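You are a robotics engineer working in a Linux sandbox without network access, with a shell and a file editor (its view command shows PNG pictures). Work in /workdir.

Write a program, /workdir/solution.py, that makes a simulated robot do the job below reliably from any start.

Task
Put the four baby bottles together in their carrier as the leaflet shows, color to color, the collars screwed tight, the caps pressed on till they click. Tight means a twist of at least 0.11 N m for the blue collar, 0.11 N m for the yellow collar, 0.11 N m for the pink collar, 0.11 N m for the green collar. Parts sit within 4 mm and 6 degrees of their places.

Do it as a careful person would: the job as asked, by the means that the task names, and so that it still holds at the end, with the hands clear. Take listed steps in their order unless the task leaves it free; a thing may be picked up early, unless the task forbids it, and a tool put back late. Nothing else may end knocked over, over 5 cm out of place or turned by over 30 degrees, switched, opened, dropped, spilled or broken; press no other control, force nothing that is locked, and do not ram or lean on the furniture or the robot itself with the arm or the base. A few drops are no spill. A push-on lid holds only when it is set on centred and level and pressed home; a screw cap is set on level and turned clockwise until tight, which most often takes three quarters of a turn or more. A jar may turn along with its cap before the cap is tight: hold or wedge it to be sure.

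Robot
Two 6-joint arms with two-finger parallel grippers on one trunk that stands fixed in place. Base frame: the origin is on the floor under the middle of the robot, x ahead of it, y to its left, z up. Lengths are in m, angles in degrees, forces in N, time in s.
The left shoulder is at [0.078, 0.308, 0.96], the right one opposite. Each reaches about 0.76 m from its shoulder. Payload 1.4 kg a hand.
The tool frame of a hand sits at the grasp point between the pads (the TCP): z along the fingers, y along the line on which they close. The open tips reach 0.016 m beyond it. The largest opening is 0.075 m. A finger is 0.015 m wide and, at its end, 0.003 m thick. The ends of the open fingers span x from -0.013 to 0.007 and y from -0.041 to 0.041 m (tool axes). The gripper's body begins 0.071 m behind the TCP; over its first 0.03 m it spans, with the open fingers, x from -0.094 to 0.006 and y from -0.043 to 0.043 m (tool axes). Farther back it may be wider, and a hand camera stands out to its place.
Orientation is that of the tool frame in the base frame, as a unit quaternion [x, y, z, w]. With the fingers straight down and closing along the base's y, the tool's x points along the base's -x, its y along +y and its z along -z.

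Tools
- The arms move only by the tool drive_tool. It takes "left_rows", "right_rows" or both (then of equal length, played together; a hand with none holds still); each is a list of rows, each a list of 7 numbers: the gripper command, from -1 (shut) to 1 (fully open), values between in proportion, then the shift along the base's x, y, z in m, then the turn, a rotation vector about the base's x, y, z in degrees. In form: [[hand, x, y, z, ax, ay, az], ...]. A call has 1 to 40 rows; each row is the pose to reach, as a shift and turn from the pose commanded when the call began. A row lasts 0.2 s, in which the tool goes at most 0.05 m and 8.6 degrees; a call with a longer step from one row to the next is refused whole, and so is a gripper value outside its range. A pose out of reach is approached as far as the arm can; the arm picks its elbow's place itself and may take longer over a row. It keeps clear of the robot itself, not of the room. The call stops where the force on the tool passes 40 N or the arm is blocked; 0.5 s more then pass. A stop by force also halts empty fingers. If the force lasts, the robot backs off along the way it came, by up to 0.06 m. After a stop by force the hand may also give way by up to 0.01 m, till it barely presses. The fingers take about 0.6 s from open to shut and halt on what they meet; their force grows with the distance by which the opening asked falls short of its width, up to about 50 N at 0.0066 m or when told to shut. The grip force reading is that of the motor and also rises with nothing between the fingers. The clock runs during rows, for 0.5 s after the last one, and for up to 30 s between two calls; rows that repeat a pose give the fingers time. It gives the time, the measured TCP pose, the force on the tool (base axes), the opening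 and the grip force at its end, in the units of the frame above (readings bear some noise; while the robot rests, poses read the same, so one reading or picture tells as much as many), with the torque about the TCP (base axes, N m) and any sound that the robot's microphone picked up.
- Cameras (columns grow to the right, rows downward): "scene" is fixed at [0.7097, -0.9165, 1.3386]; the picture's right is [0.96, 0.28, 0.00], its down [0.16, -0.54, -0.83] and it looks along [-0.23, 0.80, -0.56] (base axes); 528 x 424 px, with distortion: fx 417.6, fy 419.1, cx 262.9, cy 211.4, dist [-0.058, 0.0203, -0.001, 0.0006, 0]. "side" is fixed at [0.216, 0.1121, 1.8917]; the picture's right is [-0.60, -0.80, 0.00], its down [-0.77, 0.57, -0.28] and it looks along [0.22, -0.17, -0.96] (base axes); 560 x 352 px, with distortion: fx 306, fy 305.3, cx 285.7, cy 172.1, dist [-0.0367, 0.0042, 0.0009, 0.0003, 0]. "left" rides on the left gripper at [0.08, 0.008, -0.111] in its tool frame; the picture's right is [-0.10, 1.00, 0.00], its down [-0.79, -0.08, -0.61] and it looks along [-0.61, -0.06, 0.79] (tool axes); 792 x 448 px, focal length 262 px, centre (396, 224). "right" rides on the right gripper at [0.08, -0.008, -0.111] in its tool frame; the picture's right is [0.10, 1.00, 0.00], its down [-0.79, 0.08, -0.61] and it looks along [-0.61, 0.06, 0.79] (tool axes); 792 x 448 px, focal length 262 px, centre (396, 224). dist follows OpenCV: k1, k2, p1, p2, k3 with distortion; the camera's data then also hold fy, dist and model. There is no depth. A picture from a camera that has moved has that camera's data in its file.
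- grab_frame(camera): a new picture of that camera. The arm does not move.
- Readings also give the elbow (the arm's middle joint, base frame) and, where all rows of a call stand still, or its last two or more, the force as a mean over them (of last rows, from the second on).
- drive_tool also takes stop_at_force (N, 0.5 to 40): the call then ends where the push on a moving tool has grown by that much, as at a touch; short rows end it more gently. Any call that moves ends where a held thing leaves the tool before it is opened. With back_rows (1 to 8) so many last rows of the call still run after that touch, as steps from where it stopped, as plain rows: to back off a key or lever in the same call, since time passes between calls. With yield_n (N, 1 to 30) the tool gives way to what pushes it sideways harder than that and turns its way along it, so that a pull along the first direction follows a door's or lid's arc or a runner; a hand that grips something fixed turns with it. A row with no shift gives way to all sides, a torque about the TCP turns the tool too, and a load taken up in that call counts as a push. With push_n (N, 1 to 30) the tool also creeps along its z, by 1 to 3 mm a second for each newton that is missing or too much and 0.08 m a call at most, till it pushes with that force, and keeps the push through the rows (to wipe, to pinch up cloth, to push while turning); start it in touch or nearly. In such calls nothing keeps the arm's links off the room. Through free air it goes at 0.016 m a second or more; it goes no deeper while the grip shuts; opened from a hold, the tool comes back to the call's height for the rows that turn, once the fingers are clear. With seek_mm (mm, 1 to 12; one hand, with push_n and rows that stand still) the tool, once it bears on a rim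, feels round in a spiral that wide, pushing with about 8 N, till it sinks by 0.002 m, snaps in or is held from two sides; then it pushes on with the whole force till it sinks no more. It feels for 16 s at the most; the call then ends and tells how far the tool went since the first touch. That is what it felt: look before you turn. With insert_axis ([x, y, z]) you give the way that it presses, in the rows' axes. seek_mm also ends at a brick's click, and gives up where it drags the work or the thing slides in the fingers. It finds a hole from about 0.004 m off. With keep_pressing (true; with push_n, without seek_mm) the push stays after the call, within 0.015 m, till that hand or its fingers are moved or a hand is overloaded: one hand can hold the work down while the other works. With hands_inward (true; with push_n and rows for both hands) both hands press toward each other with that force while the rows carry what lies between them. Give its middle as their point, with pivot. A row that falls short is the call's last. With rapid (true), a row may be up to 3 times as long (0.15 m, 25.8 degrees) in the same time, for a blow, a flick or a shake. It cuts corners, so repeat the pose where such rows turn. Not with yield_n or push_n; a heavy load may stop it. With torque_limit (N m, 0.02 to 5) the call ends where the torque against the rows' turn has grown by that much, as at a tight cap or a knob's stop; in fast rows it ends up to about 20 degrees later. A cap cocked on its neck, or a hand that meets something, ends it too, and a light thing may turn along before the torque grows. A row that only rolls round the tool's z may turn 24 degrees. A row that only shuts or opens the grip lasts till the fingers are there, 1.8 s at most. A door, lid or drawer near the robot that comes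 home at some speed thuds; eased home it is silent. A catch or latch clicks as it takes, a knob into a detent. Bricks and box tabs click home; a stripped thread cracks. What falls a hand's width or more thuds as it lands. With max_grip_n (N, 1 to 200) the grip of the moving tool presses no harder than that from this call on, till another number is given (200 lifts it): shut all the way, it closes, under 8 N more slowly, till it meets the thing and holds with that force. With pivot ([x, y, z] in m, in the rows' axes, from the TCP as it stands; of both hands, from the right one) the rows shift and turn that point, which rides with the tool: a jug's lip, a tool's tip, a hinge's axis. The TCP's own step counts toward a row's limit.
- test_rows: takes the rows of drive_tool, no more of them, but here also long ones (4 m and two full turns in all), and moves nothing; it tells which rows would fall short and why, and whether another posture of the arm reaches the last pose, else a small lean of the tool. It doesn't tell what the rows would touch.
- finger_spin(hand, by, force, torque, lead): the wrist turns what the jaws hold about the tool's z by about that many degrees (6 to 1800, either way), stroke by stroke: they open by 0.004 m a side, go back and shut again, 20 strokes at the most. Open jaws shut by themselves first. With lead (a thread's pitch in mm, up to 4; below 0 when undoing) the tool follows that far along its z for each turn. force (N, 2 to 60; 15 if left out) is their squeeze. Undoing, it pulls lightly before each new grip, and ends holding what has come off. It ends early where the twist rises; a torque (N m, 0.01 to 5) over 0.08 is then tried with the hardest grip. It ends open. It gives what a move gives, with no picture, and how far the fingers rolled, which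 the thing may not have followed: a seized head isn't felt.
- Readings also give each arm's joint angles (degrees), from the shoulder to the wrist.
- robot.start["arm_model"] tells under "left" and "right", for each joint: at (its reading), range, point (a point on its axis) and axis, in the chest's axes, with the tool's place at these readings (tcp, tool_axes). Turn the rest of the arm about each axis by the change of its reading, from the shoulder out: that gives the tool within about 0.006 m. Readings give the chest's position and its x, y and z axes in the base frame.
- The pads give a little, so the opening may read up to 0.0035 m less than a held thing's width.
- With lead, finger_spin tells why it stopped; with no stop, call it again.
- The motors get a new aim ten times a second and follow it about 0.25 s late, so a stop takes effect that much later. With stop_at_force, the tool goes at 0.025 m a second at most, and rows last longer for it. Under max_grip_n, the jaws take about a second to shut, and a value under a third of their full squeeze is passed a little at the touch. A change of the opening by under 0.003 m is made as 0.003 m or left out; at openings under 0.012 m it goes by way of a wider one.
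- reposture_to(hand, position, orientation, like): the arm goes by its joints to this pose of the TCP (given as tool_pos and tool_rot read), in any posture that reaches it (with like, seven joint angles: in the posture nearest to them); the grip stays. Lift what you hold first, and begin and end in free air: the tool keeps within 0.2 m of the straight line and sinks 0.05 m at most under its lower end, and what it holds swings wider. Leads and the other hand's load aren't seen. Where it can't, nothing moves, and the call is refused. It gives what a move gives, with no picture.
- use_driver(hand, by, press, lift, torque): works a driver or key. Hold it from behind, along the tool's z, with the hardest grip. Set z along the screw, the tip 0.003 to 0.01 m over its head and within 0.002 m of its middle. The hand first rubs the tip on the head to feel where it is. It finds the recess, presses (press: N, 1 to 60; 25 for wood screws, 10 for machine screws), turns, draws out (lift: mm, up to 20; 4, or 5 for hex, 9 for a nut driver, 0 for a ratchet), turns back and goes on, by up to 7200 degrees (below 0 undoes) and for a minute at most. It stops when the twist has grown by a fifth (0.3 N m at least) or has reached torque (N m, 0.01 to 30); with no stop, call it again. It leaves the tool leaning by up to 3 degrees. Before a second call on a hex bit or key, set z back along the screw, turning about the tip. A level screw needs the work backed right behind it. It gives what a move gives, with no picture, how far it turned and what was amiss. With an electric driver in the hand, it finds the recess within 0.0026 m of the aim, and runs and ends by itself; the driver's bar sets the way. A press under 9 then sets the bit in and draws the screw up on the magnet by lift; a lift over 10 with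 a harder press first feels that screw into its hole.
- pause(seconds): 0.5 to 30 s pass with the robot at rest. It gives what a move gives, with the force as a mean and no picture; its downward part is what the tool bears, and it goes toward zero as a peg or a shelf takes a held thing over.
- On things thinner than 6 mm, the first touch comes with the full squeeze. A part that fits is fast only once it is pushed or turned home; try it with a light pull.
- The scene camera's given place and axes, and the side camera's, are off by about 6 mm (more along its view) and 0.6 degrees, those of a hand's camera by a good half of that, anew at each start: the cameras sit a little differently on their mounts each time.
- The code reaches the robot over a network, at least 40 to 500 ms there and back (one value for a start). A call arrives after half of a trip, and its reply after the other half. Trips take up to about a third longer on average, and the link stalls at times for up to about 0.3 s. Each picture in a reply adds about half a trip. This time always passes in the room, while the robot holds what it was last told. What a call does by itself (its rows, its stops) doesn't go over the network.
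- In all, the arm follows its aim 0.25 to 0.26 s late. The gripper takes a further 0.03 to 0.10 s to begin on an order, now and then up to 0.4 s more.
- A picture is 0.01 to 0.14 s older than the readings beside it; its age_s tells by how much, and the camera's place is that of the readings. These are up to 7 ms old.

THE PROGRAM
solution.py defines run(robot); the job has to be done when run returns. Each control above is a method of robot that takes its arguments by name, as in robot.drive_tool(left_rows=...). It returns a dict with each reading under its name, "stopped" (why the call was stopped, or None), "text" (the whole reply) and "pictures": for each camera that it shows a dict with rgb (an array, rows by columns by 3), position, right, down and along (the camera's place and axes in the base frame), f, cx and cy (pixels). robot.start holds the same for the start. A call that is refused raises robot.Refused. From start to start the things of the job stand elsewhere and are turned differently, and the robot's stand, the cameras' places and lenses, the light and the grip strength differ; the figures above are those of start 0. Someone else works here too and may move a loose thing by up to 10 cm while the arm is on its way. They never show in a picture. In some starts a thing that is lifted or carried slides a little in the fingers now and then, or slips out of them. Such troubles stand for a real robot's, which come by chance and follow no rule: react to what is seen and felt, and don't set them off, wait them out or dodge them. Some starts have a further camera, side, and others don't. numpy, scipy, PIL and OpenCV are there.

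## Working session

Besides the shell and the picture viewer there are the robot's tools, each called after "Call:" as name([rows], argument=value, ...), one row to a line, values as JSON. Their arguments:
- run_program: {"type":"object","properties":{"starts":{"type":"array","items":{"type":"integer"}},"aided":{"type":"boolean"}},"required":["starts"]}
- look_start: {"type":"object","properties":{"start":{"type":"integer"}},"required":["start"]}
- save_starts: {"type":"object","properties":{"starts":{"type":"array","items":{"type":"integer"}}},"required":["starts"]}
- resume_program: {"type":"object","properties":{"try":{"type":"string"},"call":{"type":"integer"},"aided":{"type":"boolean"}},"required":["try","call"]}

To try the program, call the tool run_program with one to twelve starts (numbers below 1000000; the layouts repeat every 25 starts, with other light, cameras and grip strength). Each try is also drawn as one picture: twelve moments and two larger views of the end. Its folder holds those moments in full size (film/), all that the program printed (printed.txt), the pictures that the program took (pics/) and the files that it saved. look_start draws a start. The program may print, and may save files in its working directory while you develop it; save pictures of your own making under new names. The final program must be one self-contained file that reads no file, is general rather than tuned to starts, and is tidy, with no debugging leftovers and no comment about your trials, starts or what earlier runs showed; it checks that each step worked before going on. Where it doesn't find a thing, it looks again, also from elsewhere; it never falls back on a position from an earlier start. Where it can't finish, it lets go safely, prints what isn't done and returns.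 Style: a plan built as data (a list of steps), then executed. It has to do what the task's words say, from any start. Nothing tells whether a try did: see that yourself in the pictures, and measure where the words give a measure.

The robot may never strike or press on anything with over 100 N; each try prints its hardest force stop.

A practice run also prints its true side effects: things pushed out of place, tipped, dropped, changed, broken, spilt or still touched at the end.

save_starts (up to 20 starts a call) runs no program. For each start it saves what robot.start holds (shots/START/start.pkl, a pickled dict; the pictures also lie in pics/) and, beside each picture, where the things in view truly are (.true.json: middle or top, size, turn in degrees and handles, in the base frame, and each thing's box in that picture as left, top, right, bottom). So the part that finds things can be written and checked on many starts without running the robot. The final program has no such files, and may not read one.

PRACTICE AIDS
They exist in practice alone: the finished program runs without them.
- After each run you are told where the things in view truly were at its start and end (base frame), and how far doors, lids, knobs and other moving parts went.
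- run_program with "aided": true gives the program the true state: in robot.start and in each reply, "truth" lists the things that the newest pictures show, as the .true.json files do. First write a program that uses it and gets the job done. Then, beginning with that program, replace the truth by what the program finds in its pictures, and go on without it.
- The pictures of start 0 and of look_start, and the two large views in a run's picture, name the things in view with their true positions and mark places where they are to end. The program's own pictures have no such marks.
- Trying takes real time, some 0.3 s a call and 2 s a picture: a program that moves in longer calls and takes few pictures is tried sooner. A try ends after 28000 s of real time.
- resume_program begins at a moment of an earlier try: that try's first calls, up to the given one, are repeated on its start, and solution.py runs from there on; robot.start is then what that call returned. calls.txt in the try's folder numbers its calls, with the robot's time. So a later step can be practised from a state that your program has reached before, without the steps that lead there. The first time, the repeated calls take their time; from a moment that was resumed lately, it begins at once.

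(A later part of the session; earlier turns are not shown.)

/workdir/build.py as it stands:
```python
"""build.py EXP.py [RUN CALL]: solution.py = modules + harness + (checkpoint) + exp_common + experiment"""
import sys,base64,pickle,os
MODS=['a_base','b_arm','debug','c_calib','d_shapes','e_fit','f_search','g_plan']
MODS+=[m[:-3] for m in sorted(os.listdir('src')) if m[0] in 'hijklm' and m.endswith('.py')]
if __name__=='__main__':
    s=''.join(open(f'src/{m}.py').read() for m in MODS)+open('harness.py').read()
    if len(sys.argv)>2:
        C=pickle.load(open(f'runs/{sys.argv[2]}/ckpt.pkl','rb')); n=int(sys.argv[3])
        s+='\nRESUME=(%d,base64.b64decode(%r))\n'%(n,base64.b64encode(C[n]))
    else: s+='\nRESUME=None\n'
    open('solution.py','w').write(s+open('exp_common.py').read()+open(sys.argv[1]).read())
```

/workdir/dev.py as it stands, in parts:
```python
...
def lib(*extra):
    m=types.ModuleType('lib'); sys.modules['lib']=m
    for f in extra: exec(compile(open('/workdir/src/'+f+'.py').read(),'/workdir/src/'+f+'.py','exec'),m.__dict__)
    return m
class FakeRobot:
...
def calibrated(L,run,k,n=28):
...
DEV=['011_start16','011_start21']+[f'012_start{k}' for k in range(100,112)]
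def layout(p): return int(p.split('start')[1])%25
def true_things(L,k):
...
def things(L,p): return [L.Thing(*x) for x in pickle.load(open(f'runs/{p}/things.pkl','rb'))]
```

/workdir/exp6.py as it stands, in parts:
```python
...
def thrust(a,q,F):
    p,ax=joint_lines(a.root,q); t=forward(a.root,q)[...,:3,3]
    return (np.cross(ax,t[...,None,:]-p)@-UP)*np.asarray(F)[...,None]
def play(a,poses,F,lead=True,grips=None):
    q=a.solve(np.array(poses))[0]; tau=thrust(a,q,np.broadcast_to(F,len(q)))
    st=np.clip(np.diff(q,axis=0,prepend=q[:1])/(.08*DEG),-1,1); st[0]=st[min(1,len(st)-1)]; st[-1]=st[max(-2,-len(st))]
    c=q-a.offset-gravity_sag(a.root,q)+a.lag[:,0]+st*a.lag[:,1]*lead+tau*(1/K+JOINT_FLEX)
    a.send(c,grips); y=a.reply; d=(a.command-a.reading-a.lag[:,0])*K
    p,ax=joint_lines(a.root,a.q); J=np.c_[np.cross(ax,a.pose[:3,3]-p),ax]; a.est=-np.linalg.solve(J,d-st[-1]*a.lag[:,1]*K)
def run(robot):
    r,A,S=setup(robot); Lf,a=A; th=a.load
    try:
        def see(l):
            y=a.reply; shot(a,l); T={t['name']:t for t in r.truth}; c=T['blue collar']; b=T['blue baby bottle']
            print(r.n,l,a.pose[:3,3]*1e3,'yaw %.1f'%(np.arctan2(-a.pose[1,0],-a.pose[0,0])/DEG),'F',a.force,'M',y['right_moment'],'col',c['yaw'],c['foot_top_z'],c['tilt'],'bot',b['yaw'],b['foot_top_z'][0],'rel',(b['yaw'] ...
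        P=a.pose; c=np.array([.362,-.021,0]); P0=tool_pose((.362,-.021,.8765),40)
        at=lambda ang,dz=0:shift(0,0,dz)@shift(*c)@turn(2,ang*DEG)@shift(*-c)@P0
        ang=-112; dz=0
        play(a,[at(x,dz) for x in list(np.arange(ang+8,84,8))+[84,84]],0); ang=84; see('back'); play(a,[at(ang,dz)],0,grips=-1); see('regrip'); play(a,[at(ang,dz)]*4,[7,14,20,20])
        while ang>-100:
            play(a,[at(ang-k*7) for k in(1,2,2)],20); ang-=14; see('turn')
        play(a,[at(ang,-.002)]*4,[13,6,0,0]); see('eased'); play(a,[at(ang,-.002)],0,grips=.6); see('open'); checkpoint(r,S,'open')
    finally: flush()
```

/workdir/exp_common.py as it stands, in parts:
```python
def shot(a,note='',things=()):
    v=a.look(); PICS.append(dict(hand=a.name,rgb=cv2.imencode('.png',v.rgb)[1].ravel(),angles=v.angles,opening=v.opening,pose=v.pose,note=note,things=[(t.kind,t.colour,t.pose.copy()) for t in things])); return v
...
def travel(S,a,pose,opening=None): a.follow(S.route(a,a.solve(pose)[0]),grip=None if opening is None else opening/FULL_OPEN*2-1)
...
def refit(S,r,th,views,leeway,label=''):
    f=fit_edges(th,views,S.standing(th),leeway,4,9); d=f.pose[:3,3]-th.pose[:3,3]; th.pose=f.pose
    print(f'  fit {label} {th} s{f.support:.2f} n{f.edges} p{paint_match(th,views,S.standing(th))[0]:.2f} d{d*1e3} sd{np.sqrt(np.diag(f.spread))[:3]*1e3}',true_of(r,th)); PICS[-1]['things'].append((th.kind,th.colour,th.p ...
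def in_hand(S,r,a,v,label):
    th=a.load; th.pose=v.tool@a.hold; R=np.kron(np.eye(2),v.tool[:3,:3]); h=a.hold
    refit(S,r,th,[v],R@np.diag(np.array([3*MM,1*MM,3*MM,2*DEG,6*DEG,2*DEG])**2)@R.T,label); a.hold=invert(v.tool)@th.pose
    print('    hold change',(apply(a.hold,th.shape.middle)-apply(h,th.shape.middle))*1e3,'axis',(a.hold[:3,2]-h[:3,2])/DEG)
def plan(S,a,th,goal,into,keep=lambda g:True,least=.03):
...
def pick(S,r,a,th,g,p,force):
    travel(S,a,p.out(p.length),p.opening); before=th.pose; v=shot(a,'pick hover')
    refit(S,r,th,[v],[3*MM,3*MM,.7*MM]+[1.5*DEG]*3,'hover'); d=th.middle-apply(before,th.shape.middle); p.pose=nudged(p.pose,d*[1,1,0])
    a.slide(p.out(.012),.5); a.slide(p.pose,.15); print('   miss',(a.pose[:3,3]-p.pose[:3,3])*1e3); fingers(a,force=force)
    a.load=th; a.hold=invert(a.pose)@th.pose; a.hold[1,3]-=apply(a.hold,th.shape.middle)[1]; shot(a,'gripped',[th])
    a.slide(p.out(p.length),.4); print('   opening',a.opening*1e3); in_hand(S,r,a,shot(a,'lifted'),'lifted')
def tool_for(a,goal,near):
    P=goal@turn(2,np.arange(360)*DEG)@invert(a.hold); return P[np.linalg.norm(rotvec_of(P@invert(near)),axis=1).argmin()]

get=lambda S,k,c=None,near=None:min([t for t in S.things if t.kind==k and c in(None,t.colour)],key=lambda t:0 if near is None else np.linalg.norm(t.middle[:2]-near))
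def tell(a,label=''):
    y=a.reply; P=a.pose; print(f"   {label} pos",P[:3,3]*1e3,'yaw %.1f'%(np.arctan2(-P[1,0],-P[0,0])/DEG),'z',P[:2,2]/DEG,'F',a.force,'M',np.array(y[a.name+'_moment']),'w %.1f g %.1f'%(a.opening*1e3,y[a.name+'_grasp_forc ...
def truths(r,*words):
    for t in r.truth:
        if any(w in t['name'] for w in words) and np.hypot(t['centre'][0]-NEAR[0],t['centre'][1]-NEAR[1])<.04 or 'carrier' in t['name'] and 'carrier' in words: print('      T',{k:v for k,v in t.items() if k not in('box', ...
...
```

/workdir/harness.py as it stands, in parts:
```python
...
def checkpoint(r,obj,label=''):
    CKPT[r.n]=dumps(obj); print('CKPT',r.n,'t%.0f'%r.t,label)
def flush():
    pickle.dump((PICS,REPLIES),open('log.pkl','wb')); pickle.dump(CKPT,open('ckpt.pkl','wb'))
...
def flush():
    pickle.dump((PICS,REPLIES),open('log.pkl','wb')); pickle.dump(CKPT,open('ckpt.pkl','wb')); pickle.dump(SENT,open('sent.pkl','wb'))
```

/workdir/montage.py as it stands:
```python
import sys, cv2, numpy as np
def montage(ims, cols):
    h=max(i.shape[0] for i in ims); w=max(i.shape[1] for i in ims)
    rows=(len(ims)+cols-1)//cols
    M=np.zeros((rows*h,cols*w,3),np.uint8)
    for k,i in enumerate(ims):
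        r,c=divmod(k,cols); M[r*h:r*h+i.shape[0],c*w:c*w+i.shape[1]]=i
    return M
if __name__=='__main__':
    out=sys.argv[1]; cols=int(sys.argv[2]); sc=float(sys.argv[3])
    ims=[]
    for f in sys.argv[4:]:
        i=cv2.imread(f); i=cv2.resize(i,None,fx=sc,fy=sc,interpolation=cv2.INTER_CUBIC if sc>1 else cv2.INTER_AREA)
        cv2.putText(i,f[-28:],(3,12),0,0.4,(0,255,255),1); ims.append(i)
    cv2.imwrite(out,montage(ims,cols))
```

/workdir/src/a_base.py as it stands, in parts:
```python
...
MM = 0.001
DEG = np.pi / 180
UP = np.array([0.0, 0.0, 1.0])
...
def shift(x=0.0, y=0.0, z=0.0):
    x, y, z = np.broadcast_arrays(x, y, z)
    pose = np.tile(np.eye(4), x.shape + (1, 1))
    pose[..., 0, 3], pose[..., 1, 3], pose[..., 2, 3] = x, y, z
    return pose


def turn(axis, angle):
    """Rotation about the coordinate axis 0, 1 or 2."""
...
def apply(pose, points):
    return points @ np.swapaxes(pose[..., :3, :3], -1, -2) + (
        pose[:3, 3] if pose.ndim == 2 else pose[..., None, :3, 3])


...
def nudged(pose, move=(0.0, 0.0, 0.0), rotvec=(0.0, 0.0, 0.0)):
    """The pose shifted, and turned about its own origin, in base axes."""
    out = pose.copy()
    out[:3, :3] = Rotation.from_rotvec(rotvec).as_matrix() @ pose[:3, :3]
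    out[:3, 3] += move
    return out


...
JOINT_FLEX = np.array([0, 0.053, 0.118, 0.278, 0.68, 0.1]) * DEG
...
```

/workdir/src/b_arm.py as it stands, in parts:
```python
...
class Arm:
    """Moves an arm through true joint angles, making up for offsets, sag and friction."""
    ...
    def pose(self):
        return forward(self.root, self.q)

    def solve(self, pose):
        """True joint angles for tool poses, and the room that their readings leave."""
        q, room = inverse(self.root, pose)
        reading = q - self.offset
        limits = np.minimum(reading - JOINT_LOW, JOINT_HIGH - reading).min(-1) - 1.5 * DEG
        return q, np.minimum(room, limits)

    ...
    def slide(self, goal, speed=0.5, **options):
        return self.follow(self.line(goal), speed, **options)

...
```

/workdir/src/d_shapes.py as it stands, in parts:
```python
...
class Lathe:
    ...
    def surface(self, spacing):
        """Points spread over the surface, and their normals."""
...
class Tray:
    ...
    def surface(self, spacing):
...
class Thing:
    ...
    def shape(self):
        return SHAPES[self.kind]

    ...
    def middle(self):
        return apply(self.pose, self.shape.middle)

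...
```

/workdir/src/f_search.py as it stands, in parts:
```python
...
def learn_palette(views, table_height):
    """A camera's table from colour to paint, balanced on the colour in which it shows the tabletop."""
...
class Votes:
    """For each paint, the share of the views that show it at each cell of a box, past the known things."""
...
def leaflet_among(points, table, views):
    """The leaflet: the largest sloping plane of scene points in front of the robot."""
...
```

Call:
resume_program(try="018_start111", call=127, aided=true)

```text
start 111: the program ran to its end; ended at 227 s after 38 calls; force stops 0; side effects: none; picture: runs/019_start111/film.png
truly, at the start (base frame, m): bottle carrier middle [0.486, -0.023, 0.758], turned 0.0 degrees; blue baby bottle middle [0.354, 0.284, 0.808], turned 31.0 degrees; vent tube middle [0.385, 0.093, 0.756], turned -130.0 degrees; bottle nipple middle [0.31, -0.321, 0.77], turned -2.0 degrees; yellow baby bottle middle [0.609, 0.206, 0.808], turned 81.0 degrees; vent tube middle [0.519, 0.095, 0.757], turned 120.0 degrees; bottle nipple middle [0.435, -0.341, 0.77], turned 167.0 degrees; pink baby bottle middle [0.477, 0.303, 0.808], turned -9.0 degrees; vent tube middle [0.524, 0.21, 0.761], turned 63.0 degrees; bottle nipple middle [0.503, -0.33, 0.77], turned 91.0 degrees; green baby bottle middle [0.38, 0.187, 0.808], turned -39.0 degrees; vent tube middle [0.615, 0.111, 0.758], turned 161.0 degrees; bottle nipple middle [0.602, -0.203, 0.761], turned 87.0 degrees; blue collar middle [0.505, -0.412, 0.758], turned 91.0 degrees; blue bottle cap middle [0.426, -0.495, 0.774], turned 91.0 degrees; yellow collar middle [0.345, -0.415, 0.758], turned 91.0 degrees
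truly, at the end (base frame, m): bottle carrier middle [0.486, -0.023, 0.758], turned 0.0 degrees; blue baby bottle middle [0.363, -0.022, 0.809], turned -23.0 degrees; vent tube middle [0.362, -0.022, 0.825], turned 112.0 degrees; bottle nipple middle [0.363, -0.022, 0.891], turned 37.0 degrees; yellow baby bottle middle [0.609, 0.206, 0.808], turned 81.0 degrees; vent tube middle [0.518, 0.097, 0.757], turned 119.0 degrees; bottle nipple middle [0.435, -0.341, 0.77], turned 167.0 degrees; pink baby bottle middle [0.477, 0.303, 0.808], turned -9.0 degrees; vent tube middle [0.524, 0.21, 0.761], turned 63.0 degrees; bottle nipple middle [0.503, -0.33, 0.77], turned 91.0 degrees; green baby bottle middle [0.38, 0.187, 0.808], turned -39.0 degrees; vent tube middle [0.615, 0.111, 0.758], turned 161.0 degrees; bottle nipple middle [0.602, -0.203, 0.761], turned 87.0 degrees; blue collar middle [0.363, -0.022, 0.869], turned -7.0 degrees; blue bottle cap middle [0.426, -0.495, 0.774], turned 91.0 degrees; yellow collar middle [0.345, -0.415, 0.758], turned 91.0 degrees
130 back [362.96 -18.04 885.16] yaw 123.6 F [ 2.5  3.2 -0.4] M [-0.03, 0.03, 0.0] col -170.0 [0.861, 0.88] 0 bot -21.0 0.75 rel 305.0
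132 regrip [362.8  -18.9  884.74] yaw 123.6 F [-2.7 -1.5  1.1] M [0.03, 0.0, 0.0] col -170.0 [0.861, 0.881] 1 bot -20.0 0.75 rel 306.0
135 turn [360.58 -17.98 879.19] yaw 110.0 F [-2.8 -3.6 21.4] M [0.02, -0.03, 0.0] col 176.0 [0.86, 0.879] 0 bot -21.0 0.75 rel 319.0
137 turn [360.78 -17.99 878.92] yaw 96.4 F [-1.1 -1.7 22.3] M [-0.17, 0.08, 0.02] col 162.0 [0.86, 0.879] 0 bot -21.0 0.75 rel 333.0
139 turn [362.02 -17.85 878.96] yaw 82.3 F [-2.3 -1.6 21.2] M [-0.06, -0.03, 0.01] col 148.0 [0.86, 0.879] 0 bot -21.0 0.75 rel 347.0
141 turn [361.9  -18.28 878.69] yaw 68.1 F [-1.2 -0.9 22.7] M [-0.16, 0.06, 0.08] col 134.0 [0.86, 0.879] 0 bot -21.0 0.75 rel 1.0
143 turn [362.49 -18.62 878.51] yaw 54.2 F [ 0.1  0.3 22.2] M [-0.16, 0.06, 0.09] col 120.0 [0.86, 0.879] 0 bot -21.0 0.75 rel 15.0
145 turn [362.77 -19.29 878.52] yaw 40.4 F [-1.5 -2.  20.5] M [-0.14, 0.11, 0.04] col 106.0 [0.86, 0.879] 0 bot -22.0 0.75 rel 28.0
147 turn [363.51 -19.83 879.35] yaw 26.3 F [ 1.4  1.2 19.2] M [-0.15, 0.13, 0.1] col 92.0 [0.86, 0.879] 0 bot -22.0 0.75 rel 42.0
149 turn [363.48 -20.45 879.27] yaw 12.4 F [ 0.7  1.2 19.1] M [-0.17, 0.1, 0.07] col 78.0 [0.859, 0.879] 0 bot -22.0 0.75 rel 56.0
151 turn [363.5  -21.08 879.19] yaw -1.6 F [ 1.9  1.1 18.2] M [-0.13, 0.07, 0.05] col 64.0 [0.859, 0.879] 0 bot -22.0 0.75 rel 70.0
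153 turn [362.98 -21.64 878.85] yaw -15.9 F [ 2.1  1.4 17.8] M [-0.09, 0.1, 0.05] col 50.0 [0.859, 0.878] 0 bot -22.0 0.75 rel 84.0
155 turn [363.03 -22.16 878.69] yaw -29.9 F [ 3.4  1.9 17.8] M [-0.07, 0.12, 0.1] col 36.0 [0.859, 0.878] 0 bot -23.0 0.75 rel 97.0
157 turn [361.98 -22.57 878.34] yaw -43.8 F [ 1.8  1.3 19.1] M [-0.13, 0.16, 0.06] col 22.0 [0.859, 0.878] 0 bot -23.0 0.75 rel 111.0
159 turn [361.25 -21.95 878.39] yaw -57.6 F [-0.6 -1.2 17.1] M [-0.08, 0.04, 0.07] col 8.0 [0.859, 0.878] 0 bot -23.0 0.75 rel 125.0
161 turn [360.6  -22.8  878.43] yaw -71.9 F [ 1.8  0.4 18.7] M [-0.14, 0.05, 0.03] col -7.0 [0.859, 0.878] 0 bot -23.0 0.75 rel 140.0
163 eased [360.92 -20.85 881.31] yaw -71.9 F [-2.5 -3.3  0.4] M [-0.05, -0.06, 0.0] col -7.0 [0.859, 0.878] 0 bot -23.0 0.75 rel 140.0
165 open [361.82 -20.48 881.67] yaw -71.9 F [-1.6 -1.3  0.2] M [-0.07, -0.02, -0.02] col -7.0 [0.859, 0.878] 0 bot -23.0 0.75 rel 140.0
CKPT 165 t227 open
```

```bash
cd /workdir && head -12 runs/019_start111/printed.txt
```

```text
130 back [362.96 -18.04 885.16] yaw 123.6 F [ 2.5  3.2 -0.4] M [-0.03, 0.03, 0.0] col -170.0 [0.861, 0.88] 0 bot -21.0 0.75 rel 305.0
132 regrip [362.8  -18.9  884.74] yaw 123.6 F [-2.7 -1.5  1.1] M [0.03, 0.0, 0.0] col -170.0 [0.861, 0.881] 1 bot -20.0 0.75 rel 306.0
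135 turn [360.58 -17.98 879.19] yaw 110.0 F [-2.8 -3.6 21.4] M [0.02, -0.03, 0.0] col 176.0 [0.86, 0.879] 0 bot -21.0 0.75 rel 319.0
137 turn [360.78 -17.99 878.92] yaw 96.4 F [-1.1 -1.7 22.3] M [-0.17, 0.08, 0.02] col 162.0 [0.86, 0.879] 0 bot -21.0 0.75 rel 333.0
139 turn [362.02 -17.85 878.96] yaw 82.3 F [-2.3 -1.6 21.2] M [-0.06, -0.03, 0.01] col 148.0 [0.86, 0.879] 0 bot -21.0 0.75 rel 347.0
141 turn [361.9  -18.28 878.69] yaw 68.1 F [-1.2 -0.9 22.7] M [-0.16, 0.06, 0.08] col 134.0 [0.86, 0.879] 0 bot -21.0 0.75 rel 1.0
143 turn [362.49 -18.62 878.51] yaw 54.2 F [ 0.1  0.3 22.2] M [-0.16, 0.06, 0.09] col 120.0 [0.86, 0.879] 0 bot -21.0 0.75 rel 15.0
145 turn [362.77 -19.29 878.52] yaw 40.4 F [-1.5 -2.  20.5] M [-0.14, 0.11, 0.04] col 106.0 [0.86, 0.879] 0 bot -22.0 0.75 rel 28.0
147 turn [363.51 -19.83 879.35] yaw 26.3 F [ 1.4  1.2 19.2] M [-0.15, 0.13, 0.1] col 92.0 [0.86, 0.879] 0 bot -22.0 0.75 rel 42.0
149 turn [363.48 -20.45 879.27] yaw 12.4 F [ 0.7  1.2 19.1] M [-0.17, 0.1, 0.07] col 78.0 [0.859, 0.879] 0 bot -22.0 0.75 rel 56.0
151 turn [363.5  -21.08 879.19] yaw -1.6 F [ 1.9  1.1 18.2] M [-0.13, 0.07, 0.05] col 64.0 [0.859, 0.879] 0 bot -22.0 0.75 rel 70.0
153 turn [362.98 -21.64 878.85] yaw -15.9 F [ 2.1  1.4 17.8] M [-0.09, 0.1, 0.05] col 50.0 [0.859, 0.878] 0 bot -22.0 0.75 rel 84.0
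```

```bash
cd /workdir && python - <<'EOF'
s=open('exp6.py').read()
s=s[:s.index("        ang=-112")].replace("'F',a.force,'M',y['right_moment']","'Fz',a.force[2],'Mz',y['right_moment'][2]").replace("a.pose[:3,3]*1e3","'%.1f'%(a.pose[2,3]*1e3)")+'''        ang=-112; dz=-.003
        for stroke in range(3):
            play(a,[at(x,dz-.002) for x in list(np.arange(ang+8,84,8))+[84,84]],0); ang=84; play(a,[at(ang,dz)],0,grips=-1); see('regrip'); play(a,[at(ang,dz)]*4,[7,14,20,20]); hi=0
            while ang>-100 and hi<4:
                play(a,[at(ang-k*7,dz) for k in(1,2,3,3)],20); ang-=21; see('turn'); hi+=a.reply['right_moment'][2]>.16
            dz-=.0015; play(a,[at(ang,dz)]*4,[13,6,0,0]); play(a,[at(ang,dz)],0,grips=.6); see('open'); checkpoint(r,S,'open')
            if hi>2: break
    finally: flush()
'''
open('exp7.py','w').write(s)
EOF
OMP_NUM_THREADS=1 python build.py exp7.py 019_start111 165
```

```text
(no output)
```

Call:
resume_program(try="019_start111", call=165, aided=true)

```text
start 111: the program ran to its end; ended at 320 s after 78 calls; force stops 0; side effects: none; picture: runs/020_start111/film.png
truly, at the start (base frame, m): bottle carrier middle [0.486, -0.023, 0.758], turned 0.0 degrees; blue baby bottle middle [0.354, 0.284, 0.808], turned 31.0 degrees; vent tube middle [0.385, 0.093, 0.756], turned -130.0 degrees; bottle nipple middle [0.31, -0.321, 0.77], turned -2.0 degrees; yellow baby bottle middle [0.609, 0.206, 0.808], turned 81.0 degrees; vent tube middle [0.519, 0.095, 0.757], turned 120.0 degrees; bottle nipple middle [0.435, -0.341, 0.77], turned 167.0 degrees; pink baby bottle middle [0.477, 0.303, 0.808], turned -9.0 degrees; vent tube middle [0.524, 0.21, 0.761], turned 63.0 degrees; bottle nipple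 middle [0.503, -0.33, 0.77], turned 91.0 degrees; green baby bottle middle [0.38, 0.187, 0.808], turned -39.0 degrees; vent tube middle [0.615, 0.111, 0.758], turned 161.0 degrees; bottle nipple middle [0.602, -0.203, 0.761], turned 87.0 degrees; blue collar middle [0.505, -0.412, 0.758], turned 91.0 degrees; blue bottle cap middle [0.426, -0.495, 0.774], turned 91.0 degrees; yellow collar middle [0.345, -0.415, 0.758], turned 91.0 degrees
truly, at the end (base frame, m): bottle carrier middle [0.486, -0.023, 0.758], turned 0.0 degrees; blue baby bottle middle [0.362, -0.024, 0.809], turned -3.0 degrees; vent tube middle [0.362, -0.025, 0.825], turned 132.0 degrees; bottle nipple middle [0.362, -0.025, 0.891], turned 57.0 degrees; yellow baby bottle middle [0.609, 0.206, 0.808], turned 81.0 degrees; vent tube middle [0.518, 0.097, 0.757], turned 119.0 degrees; bottle nipple middle [0.435, -0.341, 0.77], turned 167.0 degrees; pink baby bottle middle [0.477, 0.303, 0.808], turned -9.0 degrees; vent tube middle [0.524, 0.21, 0.761], turned 63.0 degrees; bottle nipple middle [0.503, -0.33, 0.77], turned 91.0 degrees; green baby bottle middle [0.38, 0.187, 0.808], turned -39.0 degrees; vent tube middle [0.615, 0.111, 0.758], turned 161.0 degrees; bottle nipple middle [0.602, -0.203, 0.761], turned 87.0 degrees; blue collar middle [0.362, -0.024, 0.867], turned 152.0 degrees; blue bottle cap middle [0.426, -0.495, 0.774], turned 91.0 degrees; yellow collar middle [0.345, -0.415, 0.758], turned 91.0 degrees
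.11 col -131.0 [0.858, 0.877] 0 bot -23.0 0.75 rel 264.0
184 turn 874.2 yaw -22.8 Fz 19.1 Mz 0.08 col -151.0 [0.857, 0.877] 0 bot -23.0 0.75 rel 284.0
186 turn 873.9 yaw -43.8 Fz 18.6 Mz 0.07 col -172.0 [0.857, 0.877] 0 bot -24.0 0.75 rel 304.0
188 turn 873.7 yaw -64.8 Fz 18.5 Mz 0.04 col 166.0 [0.857, 0.876] 0 bot -24.0 0.75 rel 326.0
191 open 877.8 yaw -64.8 Fz -1.0 Mz 0.03 col 166.0 [0.858, 0.877] 0 bot -24.0 0.75 rel 326.0
CKPT 191 t258 open
195 regrip 878.0 yaw 123.7 Fz 1.0 Mz -0.02 col 168.0 [0.857, 0.878] 1 bot -23.0 0.75 rel 325.0
198 turn 871.9 yaw 103.5 Fz 20.3 Mz 0.08 col 147.0 [0.857, 0.876] 0 bot -24.0 0.75 rel 345.0
200 turn 871.6 yaw 83.3 Fz 21.5 Mz 0.15 col 127.0 [0.857, 0.876] 0 bot -35.0 0.75 rel 354.0
202 turn 871.8 yaw 62.0 Fz 20.8 Mz 0.16 col 106.0 [0.857, 0.876] 0 bot -56.0 0.75 rel 354.0
204 turn 872.3 yaw 41.0 Fz 19.8 Mz 0.12 col 85.0 [0.857, 0.876] 0 bot -77.0 0.75 rel 354.0
206 turn 872.9 yaw 20.0 Fz 17.6 Mz 0.17 col 64.0 [0.857, 0.876] 0 bot -98.0 0.75 rel 354.0
208 turn 872.8 yaw -1.1 Fz 19.5 Mz 0.12 col 43.0 [0.857, 0.876] 0 bot -119.0 0.75 rel 354.0
210 turn 872.6 yaw -22.0 Fz 17.3 Mz 0.16 col 22.0 [0.857, 0.876] 0 bot -140.0 0.75 rel 354.0
212 turn 872.5 yaw -43.1 Fz 17.4 Mz 0.2 col 1.0 [0.857, 0.876] 0 bot -161.0 0.75 rel 354.0
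214 turn 872.6 yaw -64.1 Fz 17.4 Mz 0.09 col -21.0 [0.857, 0.876] 0 bot 178.0 0.75 rel 355.0
217 open 876.4 yaw -64.9 Fz 0.7 Mz 0.06 col -21.0 [0.857, 0.876] 0 bot 177.0 0.75 rel 354.0
CKPT 217 t289 open
221 regrip 876.4 yaw 123.6 Fz 1.0 Mz 0.03 col -19.0 [0.857, 0.878] 2 bot 179.0 0.75 rel 354.0
224 turn 871.1 yaw 103.7 Fz 22.5 Mz 0.12 col -39.0 [0.856, 0.877] 1 bot 166.0 0.749 rel 1.0
226 turn 871.0 yaw 82.5 Fz 21.2 Mz 0.1 col -60.0 [0.857, 0.877] 1 bot 145.0 0.749 rel 1.0
228 turn 870.7 yaw 62.1 Fz 21.3 Mz 0.13 col -80.0 [0.857, 0.876] 0 bot 125.0 0.75 rel 1.0
230 turn 871.4 yaw 41.1 Fz 22.7 Mz 0.15 col -101.0 [0.857, 0.876] 0 bot 104.0 0.75 rel 1.0
232 turn 871.8 yaw 20.0 Fz 17.3 Mz 0.13 col -122.0 [0.857, 0.876] 0 bot 83.0 0.75 rel 1.0
234 turn 871.8 yaw -1.0 Fz 17.8 Mz 0.16 col -143.0 [0.857, 0.876] 0 bot 62.0 0.75 rel 1.0
236 turn 871.9 yaw -22.2 Fz 18.3 Mz 0.19 col -164.0 [0.857, 0.876] 0 bot 41.0 0.75 rel 1.0
238 turn 871.7 yaw -43.1 Fz 19.0 Mz 0.14 col 175.0 [0.857, 0.876] 0 bot 20.0 0.75 rel 1.0
240 turn 871.7 yaw -64.2 Fz 17.9 Mz 0.15 col 153.0 [0.857, 0.876] 0 bot -2.0 0.75 rel 1.0
243 open 875.4 yaw -64.9 Fz 1.0 Mz 0.01 col 152.0 [0.857, 0.876] 0 bot -3.0 0.75 rel 1.0
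CKPT 243 t319 open
```

```bash
cd /workdir
cat > t27.py <<'EOF'
from dev import *
from build import MODS
L=lib(*MODS); DEG=L.DEG
A=[L.Arm(FakeRobot(0),n) for n in('left','right')]
def stroke(a,xy,lean,z=.862,room=2):
    ang=np.arange(-180,181,4); g=L.turn(1,np.pi-lean*DEG)@L.shift(0,0,-.0165)
    P=L.shift(*xy,z)@L.turn(2,ang*DEG)@L.shift(.008*np.sin(lean*DEG))@g; ok=a.solve(P)[1]>room*DEG; best=n=0
    for o in np.r_[ok,ok]: n=n+1 if o else 0; best=max(best,n)
    return min(best,90)*4
if __name__=='__main__':
  for k in range(25):
    c=true_things(L,k)[0]; W=L.apply(c.pose,c.shape.places); s=f'{k:2d} {c.pose[:2,3]} yaw {c.t["yaw"]:5.0f} '
    for w in W:
        a=min(A,key=lambda a:np.linalg.norm(a.root[:2,3]-w[:2])); d=[np.linalg.norm(b.root[:2,3]-w[:2]) for b in A]
        s+=f'| {min(d):.2f}/{max(d):.2f} '+' '.join('%3d'%stroke(a,w[:2],l) for l in(0,15,30,45))
    print(s)
  a=A[0]
  for r in np.arange(.2,.66,.03): print('%.2f'%r,[stroke(a,a.root[:2,3]+[r,0],l) for l in(0,7.5,15,22.5,30,37.5,45,60)])
EOF
OMP_NUM_THREADS=1 python t27.py
```

```text
 0 [0.53 0.03] yaw    11 | 0.45/0.46 240 228 204 184| 0.51/0.53  20 160 168 164| 0.57/0.61   0   0  92 132| 0.64/0.68   0   0   0  72
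 1 [ 0.42 -0.02] yaw   171 | 0.55/0.59   0   0 124 148| 0.49/0.52  52 216 184 176| 0.43/0.45 240 228 212 192| 0.38/0.39 240 224 208 192
 2 [0.34 0.05] yaw  -157 | 0.44/0.56 240 228 212 188| 0.39/0.49 244 228 212 188| 0.36/0.41 244 228 208 188| 0.34/0.35 248 228 208 188
 3 [0.49 0.08] yaw   -25 | 0.36/0.54 244 228 208 188| 0.44/0.56 240 228 212 188| 0.52/0.59   8 120 160 160| 0.60/0.63   0   0   0 104
 4 [ 0.41 -0.05] yaw    20 | 0.32/0.46 244 224 208 184| 0.39/0.48 240 228 208 192| 0.47/0.51  76 224 192 176| 0.55/0.56   0   0 124 140
 5 [0.36 0.16] yaw   -21 | 0.21/0.54 252 228 196 168| 0.29/0.54 244 224 208 184| 0.38/0.56 244 228 212 188| 0.46/0.59 236 228 204 180
 6 [ 0.51 -0.04] yaw  -152 | 0.62/0.64   0   0   0  88| 0.56/0.58   0   0 112 136| 0.48/0.54  68 228 192 176| 0.39/0.52 240 228 212 188
 7 [ 0.4 -0.1] yaw   -78 | 0.41/0.45 240 224 208 192| 0.41/0.48 240 228 212 188| 0.38/0.56 240 228 208 188| 0.37/0.63 240 228 208 188
 8 [0.39 0.12] yaw    45 | 0.36/0.41 244 228 208 188| 0.37/0.49 240 228 208 188| 0.39/0.57 240 228 208 188| 0.43/0.65 240 228 212 192
 9 [0.41 0.11] yaw  -164 | 0.49/0.65  40 192 176 172| 0.43/0.57 240 228 212 192| 0.37/0.51 240 228 208 188| 0.32/0.44 244 228 204 184
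10 [0.48 0.16] yaw  -179 | 0.56/0.71   0   0 104 136| 0.48/0.65  56 216 184 176| 0.41/0.59 240 228 212 188| 0.33/0.54 240 224 208 184
11 [ 0.49 -0.02] yaw     0 | 0.41/0.44 240 224 208 192| 0.47/0.50  72 228 196 180| 0.54/0.57   0   0 136 148| 0.61/0.63   0   0   0  96
12 [0.44 0.1 ] yaw   -90 | 0.39/0.65 240 228 212 188| 0.41/0.58 240 228 208 192| 0.45/0.52 240 228 208 188| 0.47/0.50  80 228 196 180
13 [0.49 0.05] yaw    89 | 0.48/0.57  56 220 188 172| 0.52/0.53  12 136 160 160| 0.48/0.58  68 224 192 176| 0.45/0.64 240 228 208 188
14 [ 0.36 -0.09] yaw     3 | 0.27/0.44 244 228 204 180| 0.33/0.47 240 224 208 184| 0.40/0.52 240 228 212 192| 0.47/0.57  72 224 192 176
15 [0.4  0.01] yaw   -18 | 0.34/0.41 244 228 208 188| 0.41/0.44 240 228 212 192| 0.48/0.49  64 224 192 176| 0.53/0.56   0  48 152 156
16 [0.4  0.07] yaw     2 | 0.32/0.43 244 228 208 184| 0.38/0.47 240 224 208 188| 0.44/0.53 240 228 212 188| 0.51/0.59  16 144 168 160
17 [0.33 0.09] yaw  -155 | 0.41/0.58 240 224 208 192| 0.36/0.51 244 228 212 188| 0.33/0.44 244 228 204 188| 0.31/0.37 248 224 208 184
18 [0.42 0.  ] yaw  -168 | 0.55/0.58   0   0 120 144| 0.49/0.51  36 196 180 172| 0.43/0.44 240 224 208 192| 0.36/0.40 244 228 208 188
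19 [ 0.52 -0.1 ] yaw   -95 | 0.54/0.57   0   0 136 152| 0.52/0.58   8 124 156 164| 0.48/0.63  60 224 188 176| 0.45/0.68 240 224 208 184
20 [0.35 0.  ] yaw  -168 | 0.49/0.52  44 200 180 172| 0.44/0.45 240 228 212 192| 0.38/0.40 240 224 208 188| 0.32/0.37 240 224 208 184
21 [0.48 0.04] yaw    -7 | 0.39/0.46 244 228 212 188| 0.46/0.51 240 224 200 184| 0.53/0.57   0   0 144 152| 0.61/0.63   0   0   0 100
22 [ 0.47 -0.08] yaw   151 | 0.54/0.68   0   0 140 152| 0.48/0.60  56 220 188 172| 0.44/0.52 240 228 212 188| 0.41/0.44 240 228 208 192
23 [ 0.38 -0.02] yaw  -139 | 0.47/0.55  72 224 192 176| 0.45/0.47 240 228 204 184| 0.39/0.45 240 224 208 192| 0.30/0.46 244 224 208 184
24 [ 0.46 -0.07] yaw  -162 | 0.59/0.61   0   0  68 116| 0.50/0.56  28 172 172 168| 0.42/0.52 240 228 212 192| 0.35/0.49 240 224 208 184
0.20 [252, 236, 228, 212, 196, 180, 164, 36]
0.23 [252, 236, 228, 212, 204, 188, 172, 44]
0.26 [244, 236, 228, 212, 204, 188, 180, 52]
0.29 [244, 236, 228, 220, 204, 196, 180, 156]
0.32 [244, 236, 228, 220, 204, 196, 188, 156]
0.35 [244, 236, 228, 220, 212, 196, 188, 164]
0.38 [244, 236, 228, 220, 212, 196, 188, 164]
0.41 [244, 236, 228, 220, 212, 204, 188, 172]
0.44 [236, 236, 228, 220, 212, 196, 188, 172]
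0.47 [76, 236, 228, 212, 196, 188, 180, 172]
0.50 [32, 80, 180, 180, 172, 172, 172, 164]
0.53 [0, 0, 36, 132, 148, 156, 156, 156]
0.56 [0, 0, 0, 52, 108, 124, 140, 148]
0.59 [0, 0, 0, 0, 52, 100, 116, 132]
0.62 [0, 0, 0, 0, 0, 52, 92, 116]
0.65 [0, 0, 0, 0, 0, 0, 52, 100]
```

```bash
cd /workdir && cat > maps.py <<'EOF'
import cv2,numpy as np
COL=dict(blue=(220,120,40),yellow=(30,210,230),pink=(170,110,240),green=(60,180,60),white=(255,255,255),teal=(200,200,40),beige=(150,190,220),wood=(60,100,140))
def draw(L,things,title='',s=330,extra=None,hull=None):
    im=np.full((int(.8*s),int(1.56*s),3),40,np.uint8); px=lambda p:np.round(np.c_[(.86-p[:,1])*s,(.85-p[:,0])*s]).astype(np.int32)
    if hull is not None: cv2.fillConvexPoly(im,px(hull),(70,80,70))
    for y in(-.3,.3):
        for r,c in((.44,(0,140,0)),(.6,(0,90,140))): cv2.circle(im,tuple(px(np.array([[.06,y]]))[0]),int(r*s),c,1)
    for t in sorted(things,key=lambda t:t.kind in L.PARTS or t.kind=='peg'):
        if t.pose is None: continue
        P=L.apply(t.pose,t.shape.surface(.006)[0]); c=(110,110,110) if t.kind=='leaflet' else (20,50,80) if t.kind=='peg' else COL[t.colour]
        if t.kind=='tube':
            for p in px(P): cv2.circle(im,tuple(p),1,c,-1)
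        else: cv2.fillConvexPoly(im,cv2.convexHull(px(P)),c)
        if t.kind=='carrier':
            for p,k in zip(px(L.apply(t.pose,t.shape.places)),L.COLOURS): cv2.circle(im,tuple(p),int(.028*s),COL[k],1)
        if t.kind in('collar','cap','bottle'): cv2.putText(im,{'collar':'o','cap':'c','bottle':'B'}[t.kind]+('!' if t.tilt>.2 else ''),tuple(px(t.middle[None])[0]+[-4,4]),0,.35,(0,0,0),1)
    if extra: extra(im,px)
    cv2.putText(im,title,(3,14),0,.45,(255,255,255),1); return im
EOF
cat t18.py; cat > t28.py <<'EOF'
from dev import *
from build import MODS
from maps import draw
from montage import montage
import cv2
L=lib(*MODS); ims=[]
for p in DEV:
    A,V,X=calibrated(L,p,layout(p)); V=V[:28]
    for a in A: a.palette=L.learn_palette([v for v in V if v.arm is a],.74)
    vo=L.Votes(V,(.12,-.66,.74),np.array([.86,.86,.744])); m=cv2.morphologyEx((vo.share[L.TABLE][0]>55).astype(np.uint8),cv2.MORPH_OPEN,np.ones((5,5)))
    P=vo.floor[m>0][:,:2]; hull=cv2.convexHull(P.astype(np.float32))[:,0]
    ims.append(draw(L,things(L,p)+[L.leaflet_among(X,.74,V)],str(layout(p)),hull=hull))
cv2.imwrite('tmp/a.png',montage(ims,3))
EOF
OMP_NUM_THREADS=1 python t28.py
```

```text
from dev import *
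L=lib('a_base','b_arm','debug','c_calib','d_shapes','e_fit','f_search'); from lib import *
from truth import truth
for p in sys.argv[1:]:
    p=DEV[int(p)]; t0=time.time()
    A,V,X=calibrated(L,p,layout(p)); V=V[:28]; T=truth(layout(p))
    for a in A: a.palette=learn_palette([v for v in V if v.arm is a],.74)
    box=(.12,-.66,.74),np.array([.86,.86,.876]); s=''; pegs=[]
    ST=[[[Thing(*x) for x in g] for g in st] for st in ([[('carrier','white')]]+[[('cap',c)] for c in COLOURS],[[('board','wood')]*2]+[[('bottle',c)] for c in COLOURS],[[('collar',c)] for c in COLOURS]+[[('tube','teal')]*4],[[('nipple','beige')]*4])]
    ALL=[t for st in ST for g in st for t in g]; allowed=None
    K=lambda:[t for t in ALL if t.worth>(SURE if t.kind in PARTS else .2)]+pegs
    for effort in(1,3):
      for stage in ST:
        stage=[[t for t in g if t not in K()] for g in stage]
        if not any(stage): continue
        if effort>1: s+=' again:'+','.join(f'{t.kind}{t.worth:.2f}' for g in stage for t in g)
        W=Votes(V,*box,K())
        if allowed is None:
            bare=cv2.morphologyEx(np.uint8(W.share[TABLE,0]>55),cv2.MORPH_OPEN,np.ones((4,4)))
            allowed=cv2.fillConvexPoly(np.zeros_like(bare),cv2.convexHull(cv2.findNonZero(bare)),1); allowed=cv2.dilate(allowed,np.ones((11,11)))>0
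        for G in filter(None,stage):
            search(G,W,K(),allowed,3,effort)
            if G[0].kind=='board': pegs=pegs_on(G,V,K())
    for th in ALL:
        if th.pose is None: s+=f' {th} NONE'; continue
        c=[y for y in T if th.kind in y['name'].split()[-1] and (th.colour not in COLOURS or th.colour in y['name'])]
        if th.worth<.42: s+=f' {th.kind[:3]}{th.worth*100:.0f}'
        if c:
            y=min(c,key=lambda y:np.linalg.norm(th.middle-y['centre'])); d=(th.middle-y['centre'])[:2 if th.kind=='carrier' else 3]; dt=th.tilt/DEG-y['tilt']
            if np.linalg.norm(d)>.005 or abs(dt)>4: s+=f' {th.kind}(!{np.round(d*1e3)} t{th.tilt/DEG:.0f}/{y["tilt"]})'
    print(p[-3:],f'{time.time()-t0:.0f}s',s,flush=True); pickle.dump([(t.kind,t.colour,t.pose,t.worth) for t in ALL+pegs],open(f'runs/{p}/things.pkl','wb'))
```

View /workdir/tmp/a.png

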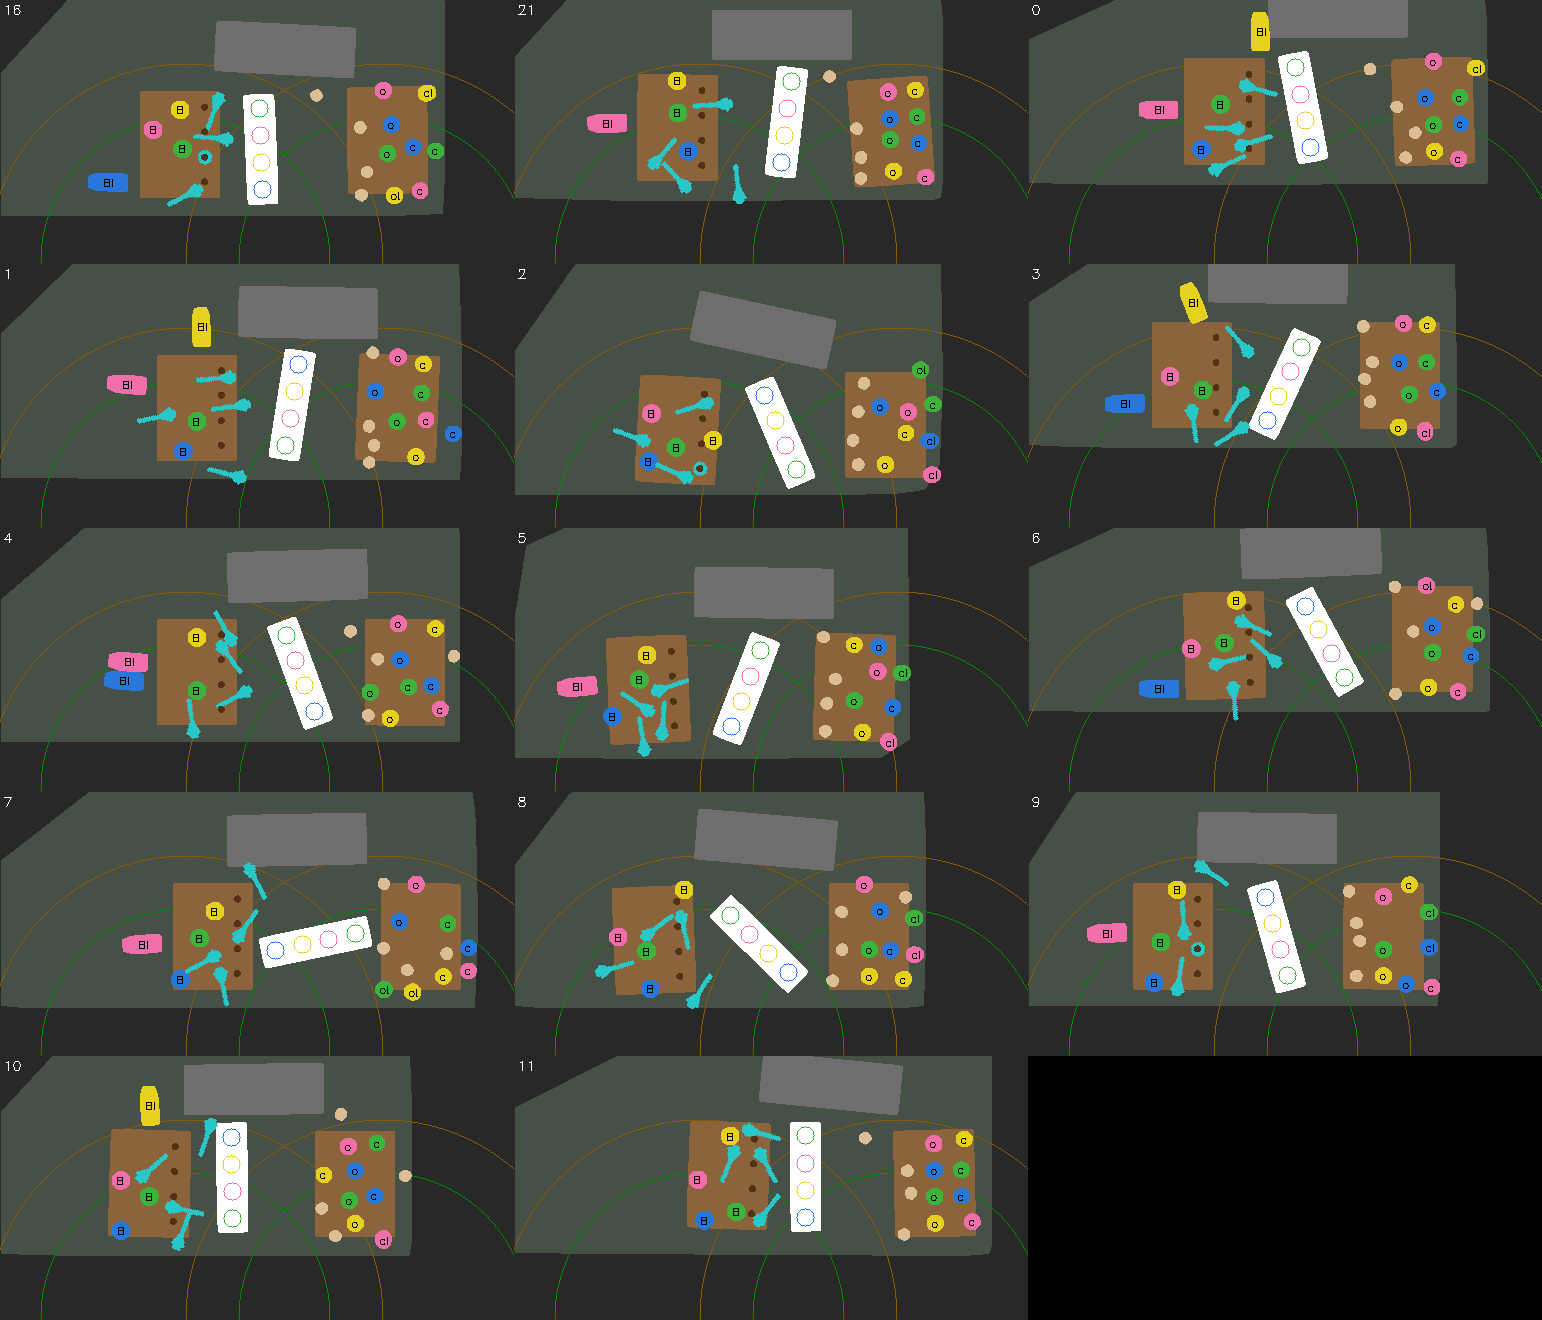

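```bash
cd /workdir && python - <<'EOF'
s=open('exp7.py').read()
s=s[:s.index("        ang=-112")].replace("return (np.cross(ax,t[...,None,:]-p)@-UP)*np.asarray(F)[...,None]","return (np.cross(ax,t[...,None,:]-p)@(-UP+SIDE))*np.asarray(F)[...,None]").replace("K=np","SIDE=np.zeros(3)\nK=np").replace("'Fz',a.force[2]","'F',a.force")+'''        ang=-105; dz=-.006
        play(a,[at(x,dz-.002) for x in list(np.arange(ang+8,84,8))+[84,84]],0); ang=84; play(a,[at(ang,dz)],0,grips=-1); play(a,[at(ang,dz)]*4,[7,14,20,20])
        for F,side,n in((30,0,6),(25,.2,3),(25,.35,3)):
            SIDE[:]=0,0,0; SIDE[0]=side; play(a,[at(ang,dz)]*2,F)
            for k in range(n): play(a,[at(ang-k*7,dz) for k in(1,2,2)],F); ang-=14; see(f'F{F} s{side}')
        dz-=.002; play(a,[at(ang,dz)]*4,[16,8,0,0]); play(a,[at(ang,dz)],0,grips=.6); see('open')
        play(a,[at(x,dz) for x in list(np.arange(ang+8,0,8))+[0,0]],0); a.load=None; a.slide(nudged(at(0,dz),UP*.06),.3)
        bot=get(S,'bottle','blue'); col=get(S,'collar','blue'); col.pose=bot.pose@shift(0,0,.107); stack=[get(S,'carrier'),bot,col,get(S,'nipple',near=(.364,-.022)),get(S,'tube',near=(.364,-.022))]
        checkpoint(r,S,'clear'); th=get(S,'cap','blue'); goal=lambda:bot.pose@shift(0,0,.1195)
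        g,p,q=plan(S,a,th,goal(),tuple(stack),lambda g:True,.05); pick(S,r,a,th,g,p,12)
        T=tool_for(a,goal(),q.pose); travel(S,a,nudged(T,UP*q.length))
        lee=[2*MM,2*MM,.5*MM,.2*DEG,.2*DEG,1*DEG]; v=shot(a,'place hover'); in_hand(S,r,a,v,'hover'); refit(S,r,bot,[v],lee,'base')
        T=tool_for(a,goal(),q.pose); a.slide(nudged(T,UP*.012),.3); tell(a); a.slide(nudged(T,UP*-.002),.1); tell(a); shot(a,'on'); truths(r,'cap','collar'); checkpoint(r,S,'cap on'); print(T[:3,3])
    finally: flush()
'''
open('exp8.py','w').write(s)
EOF
OMP_NUM_THREADS=1 python build.py exp8.py 020_start111 243
```

```text
(no output)
```

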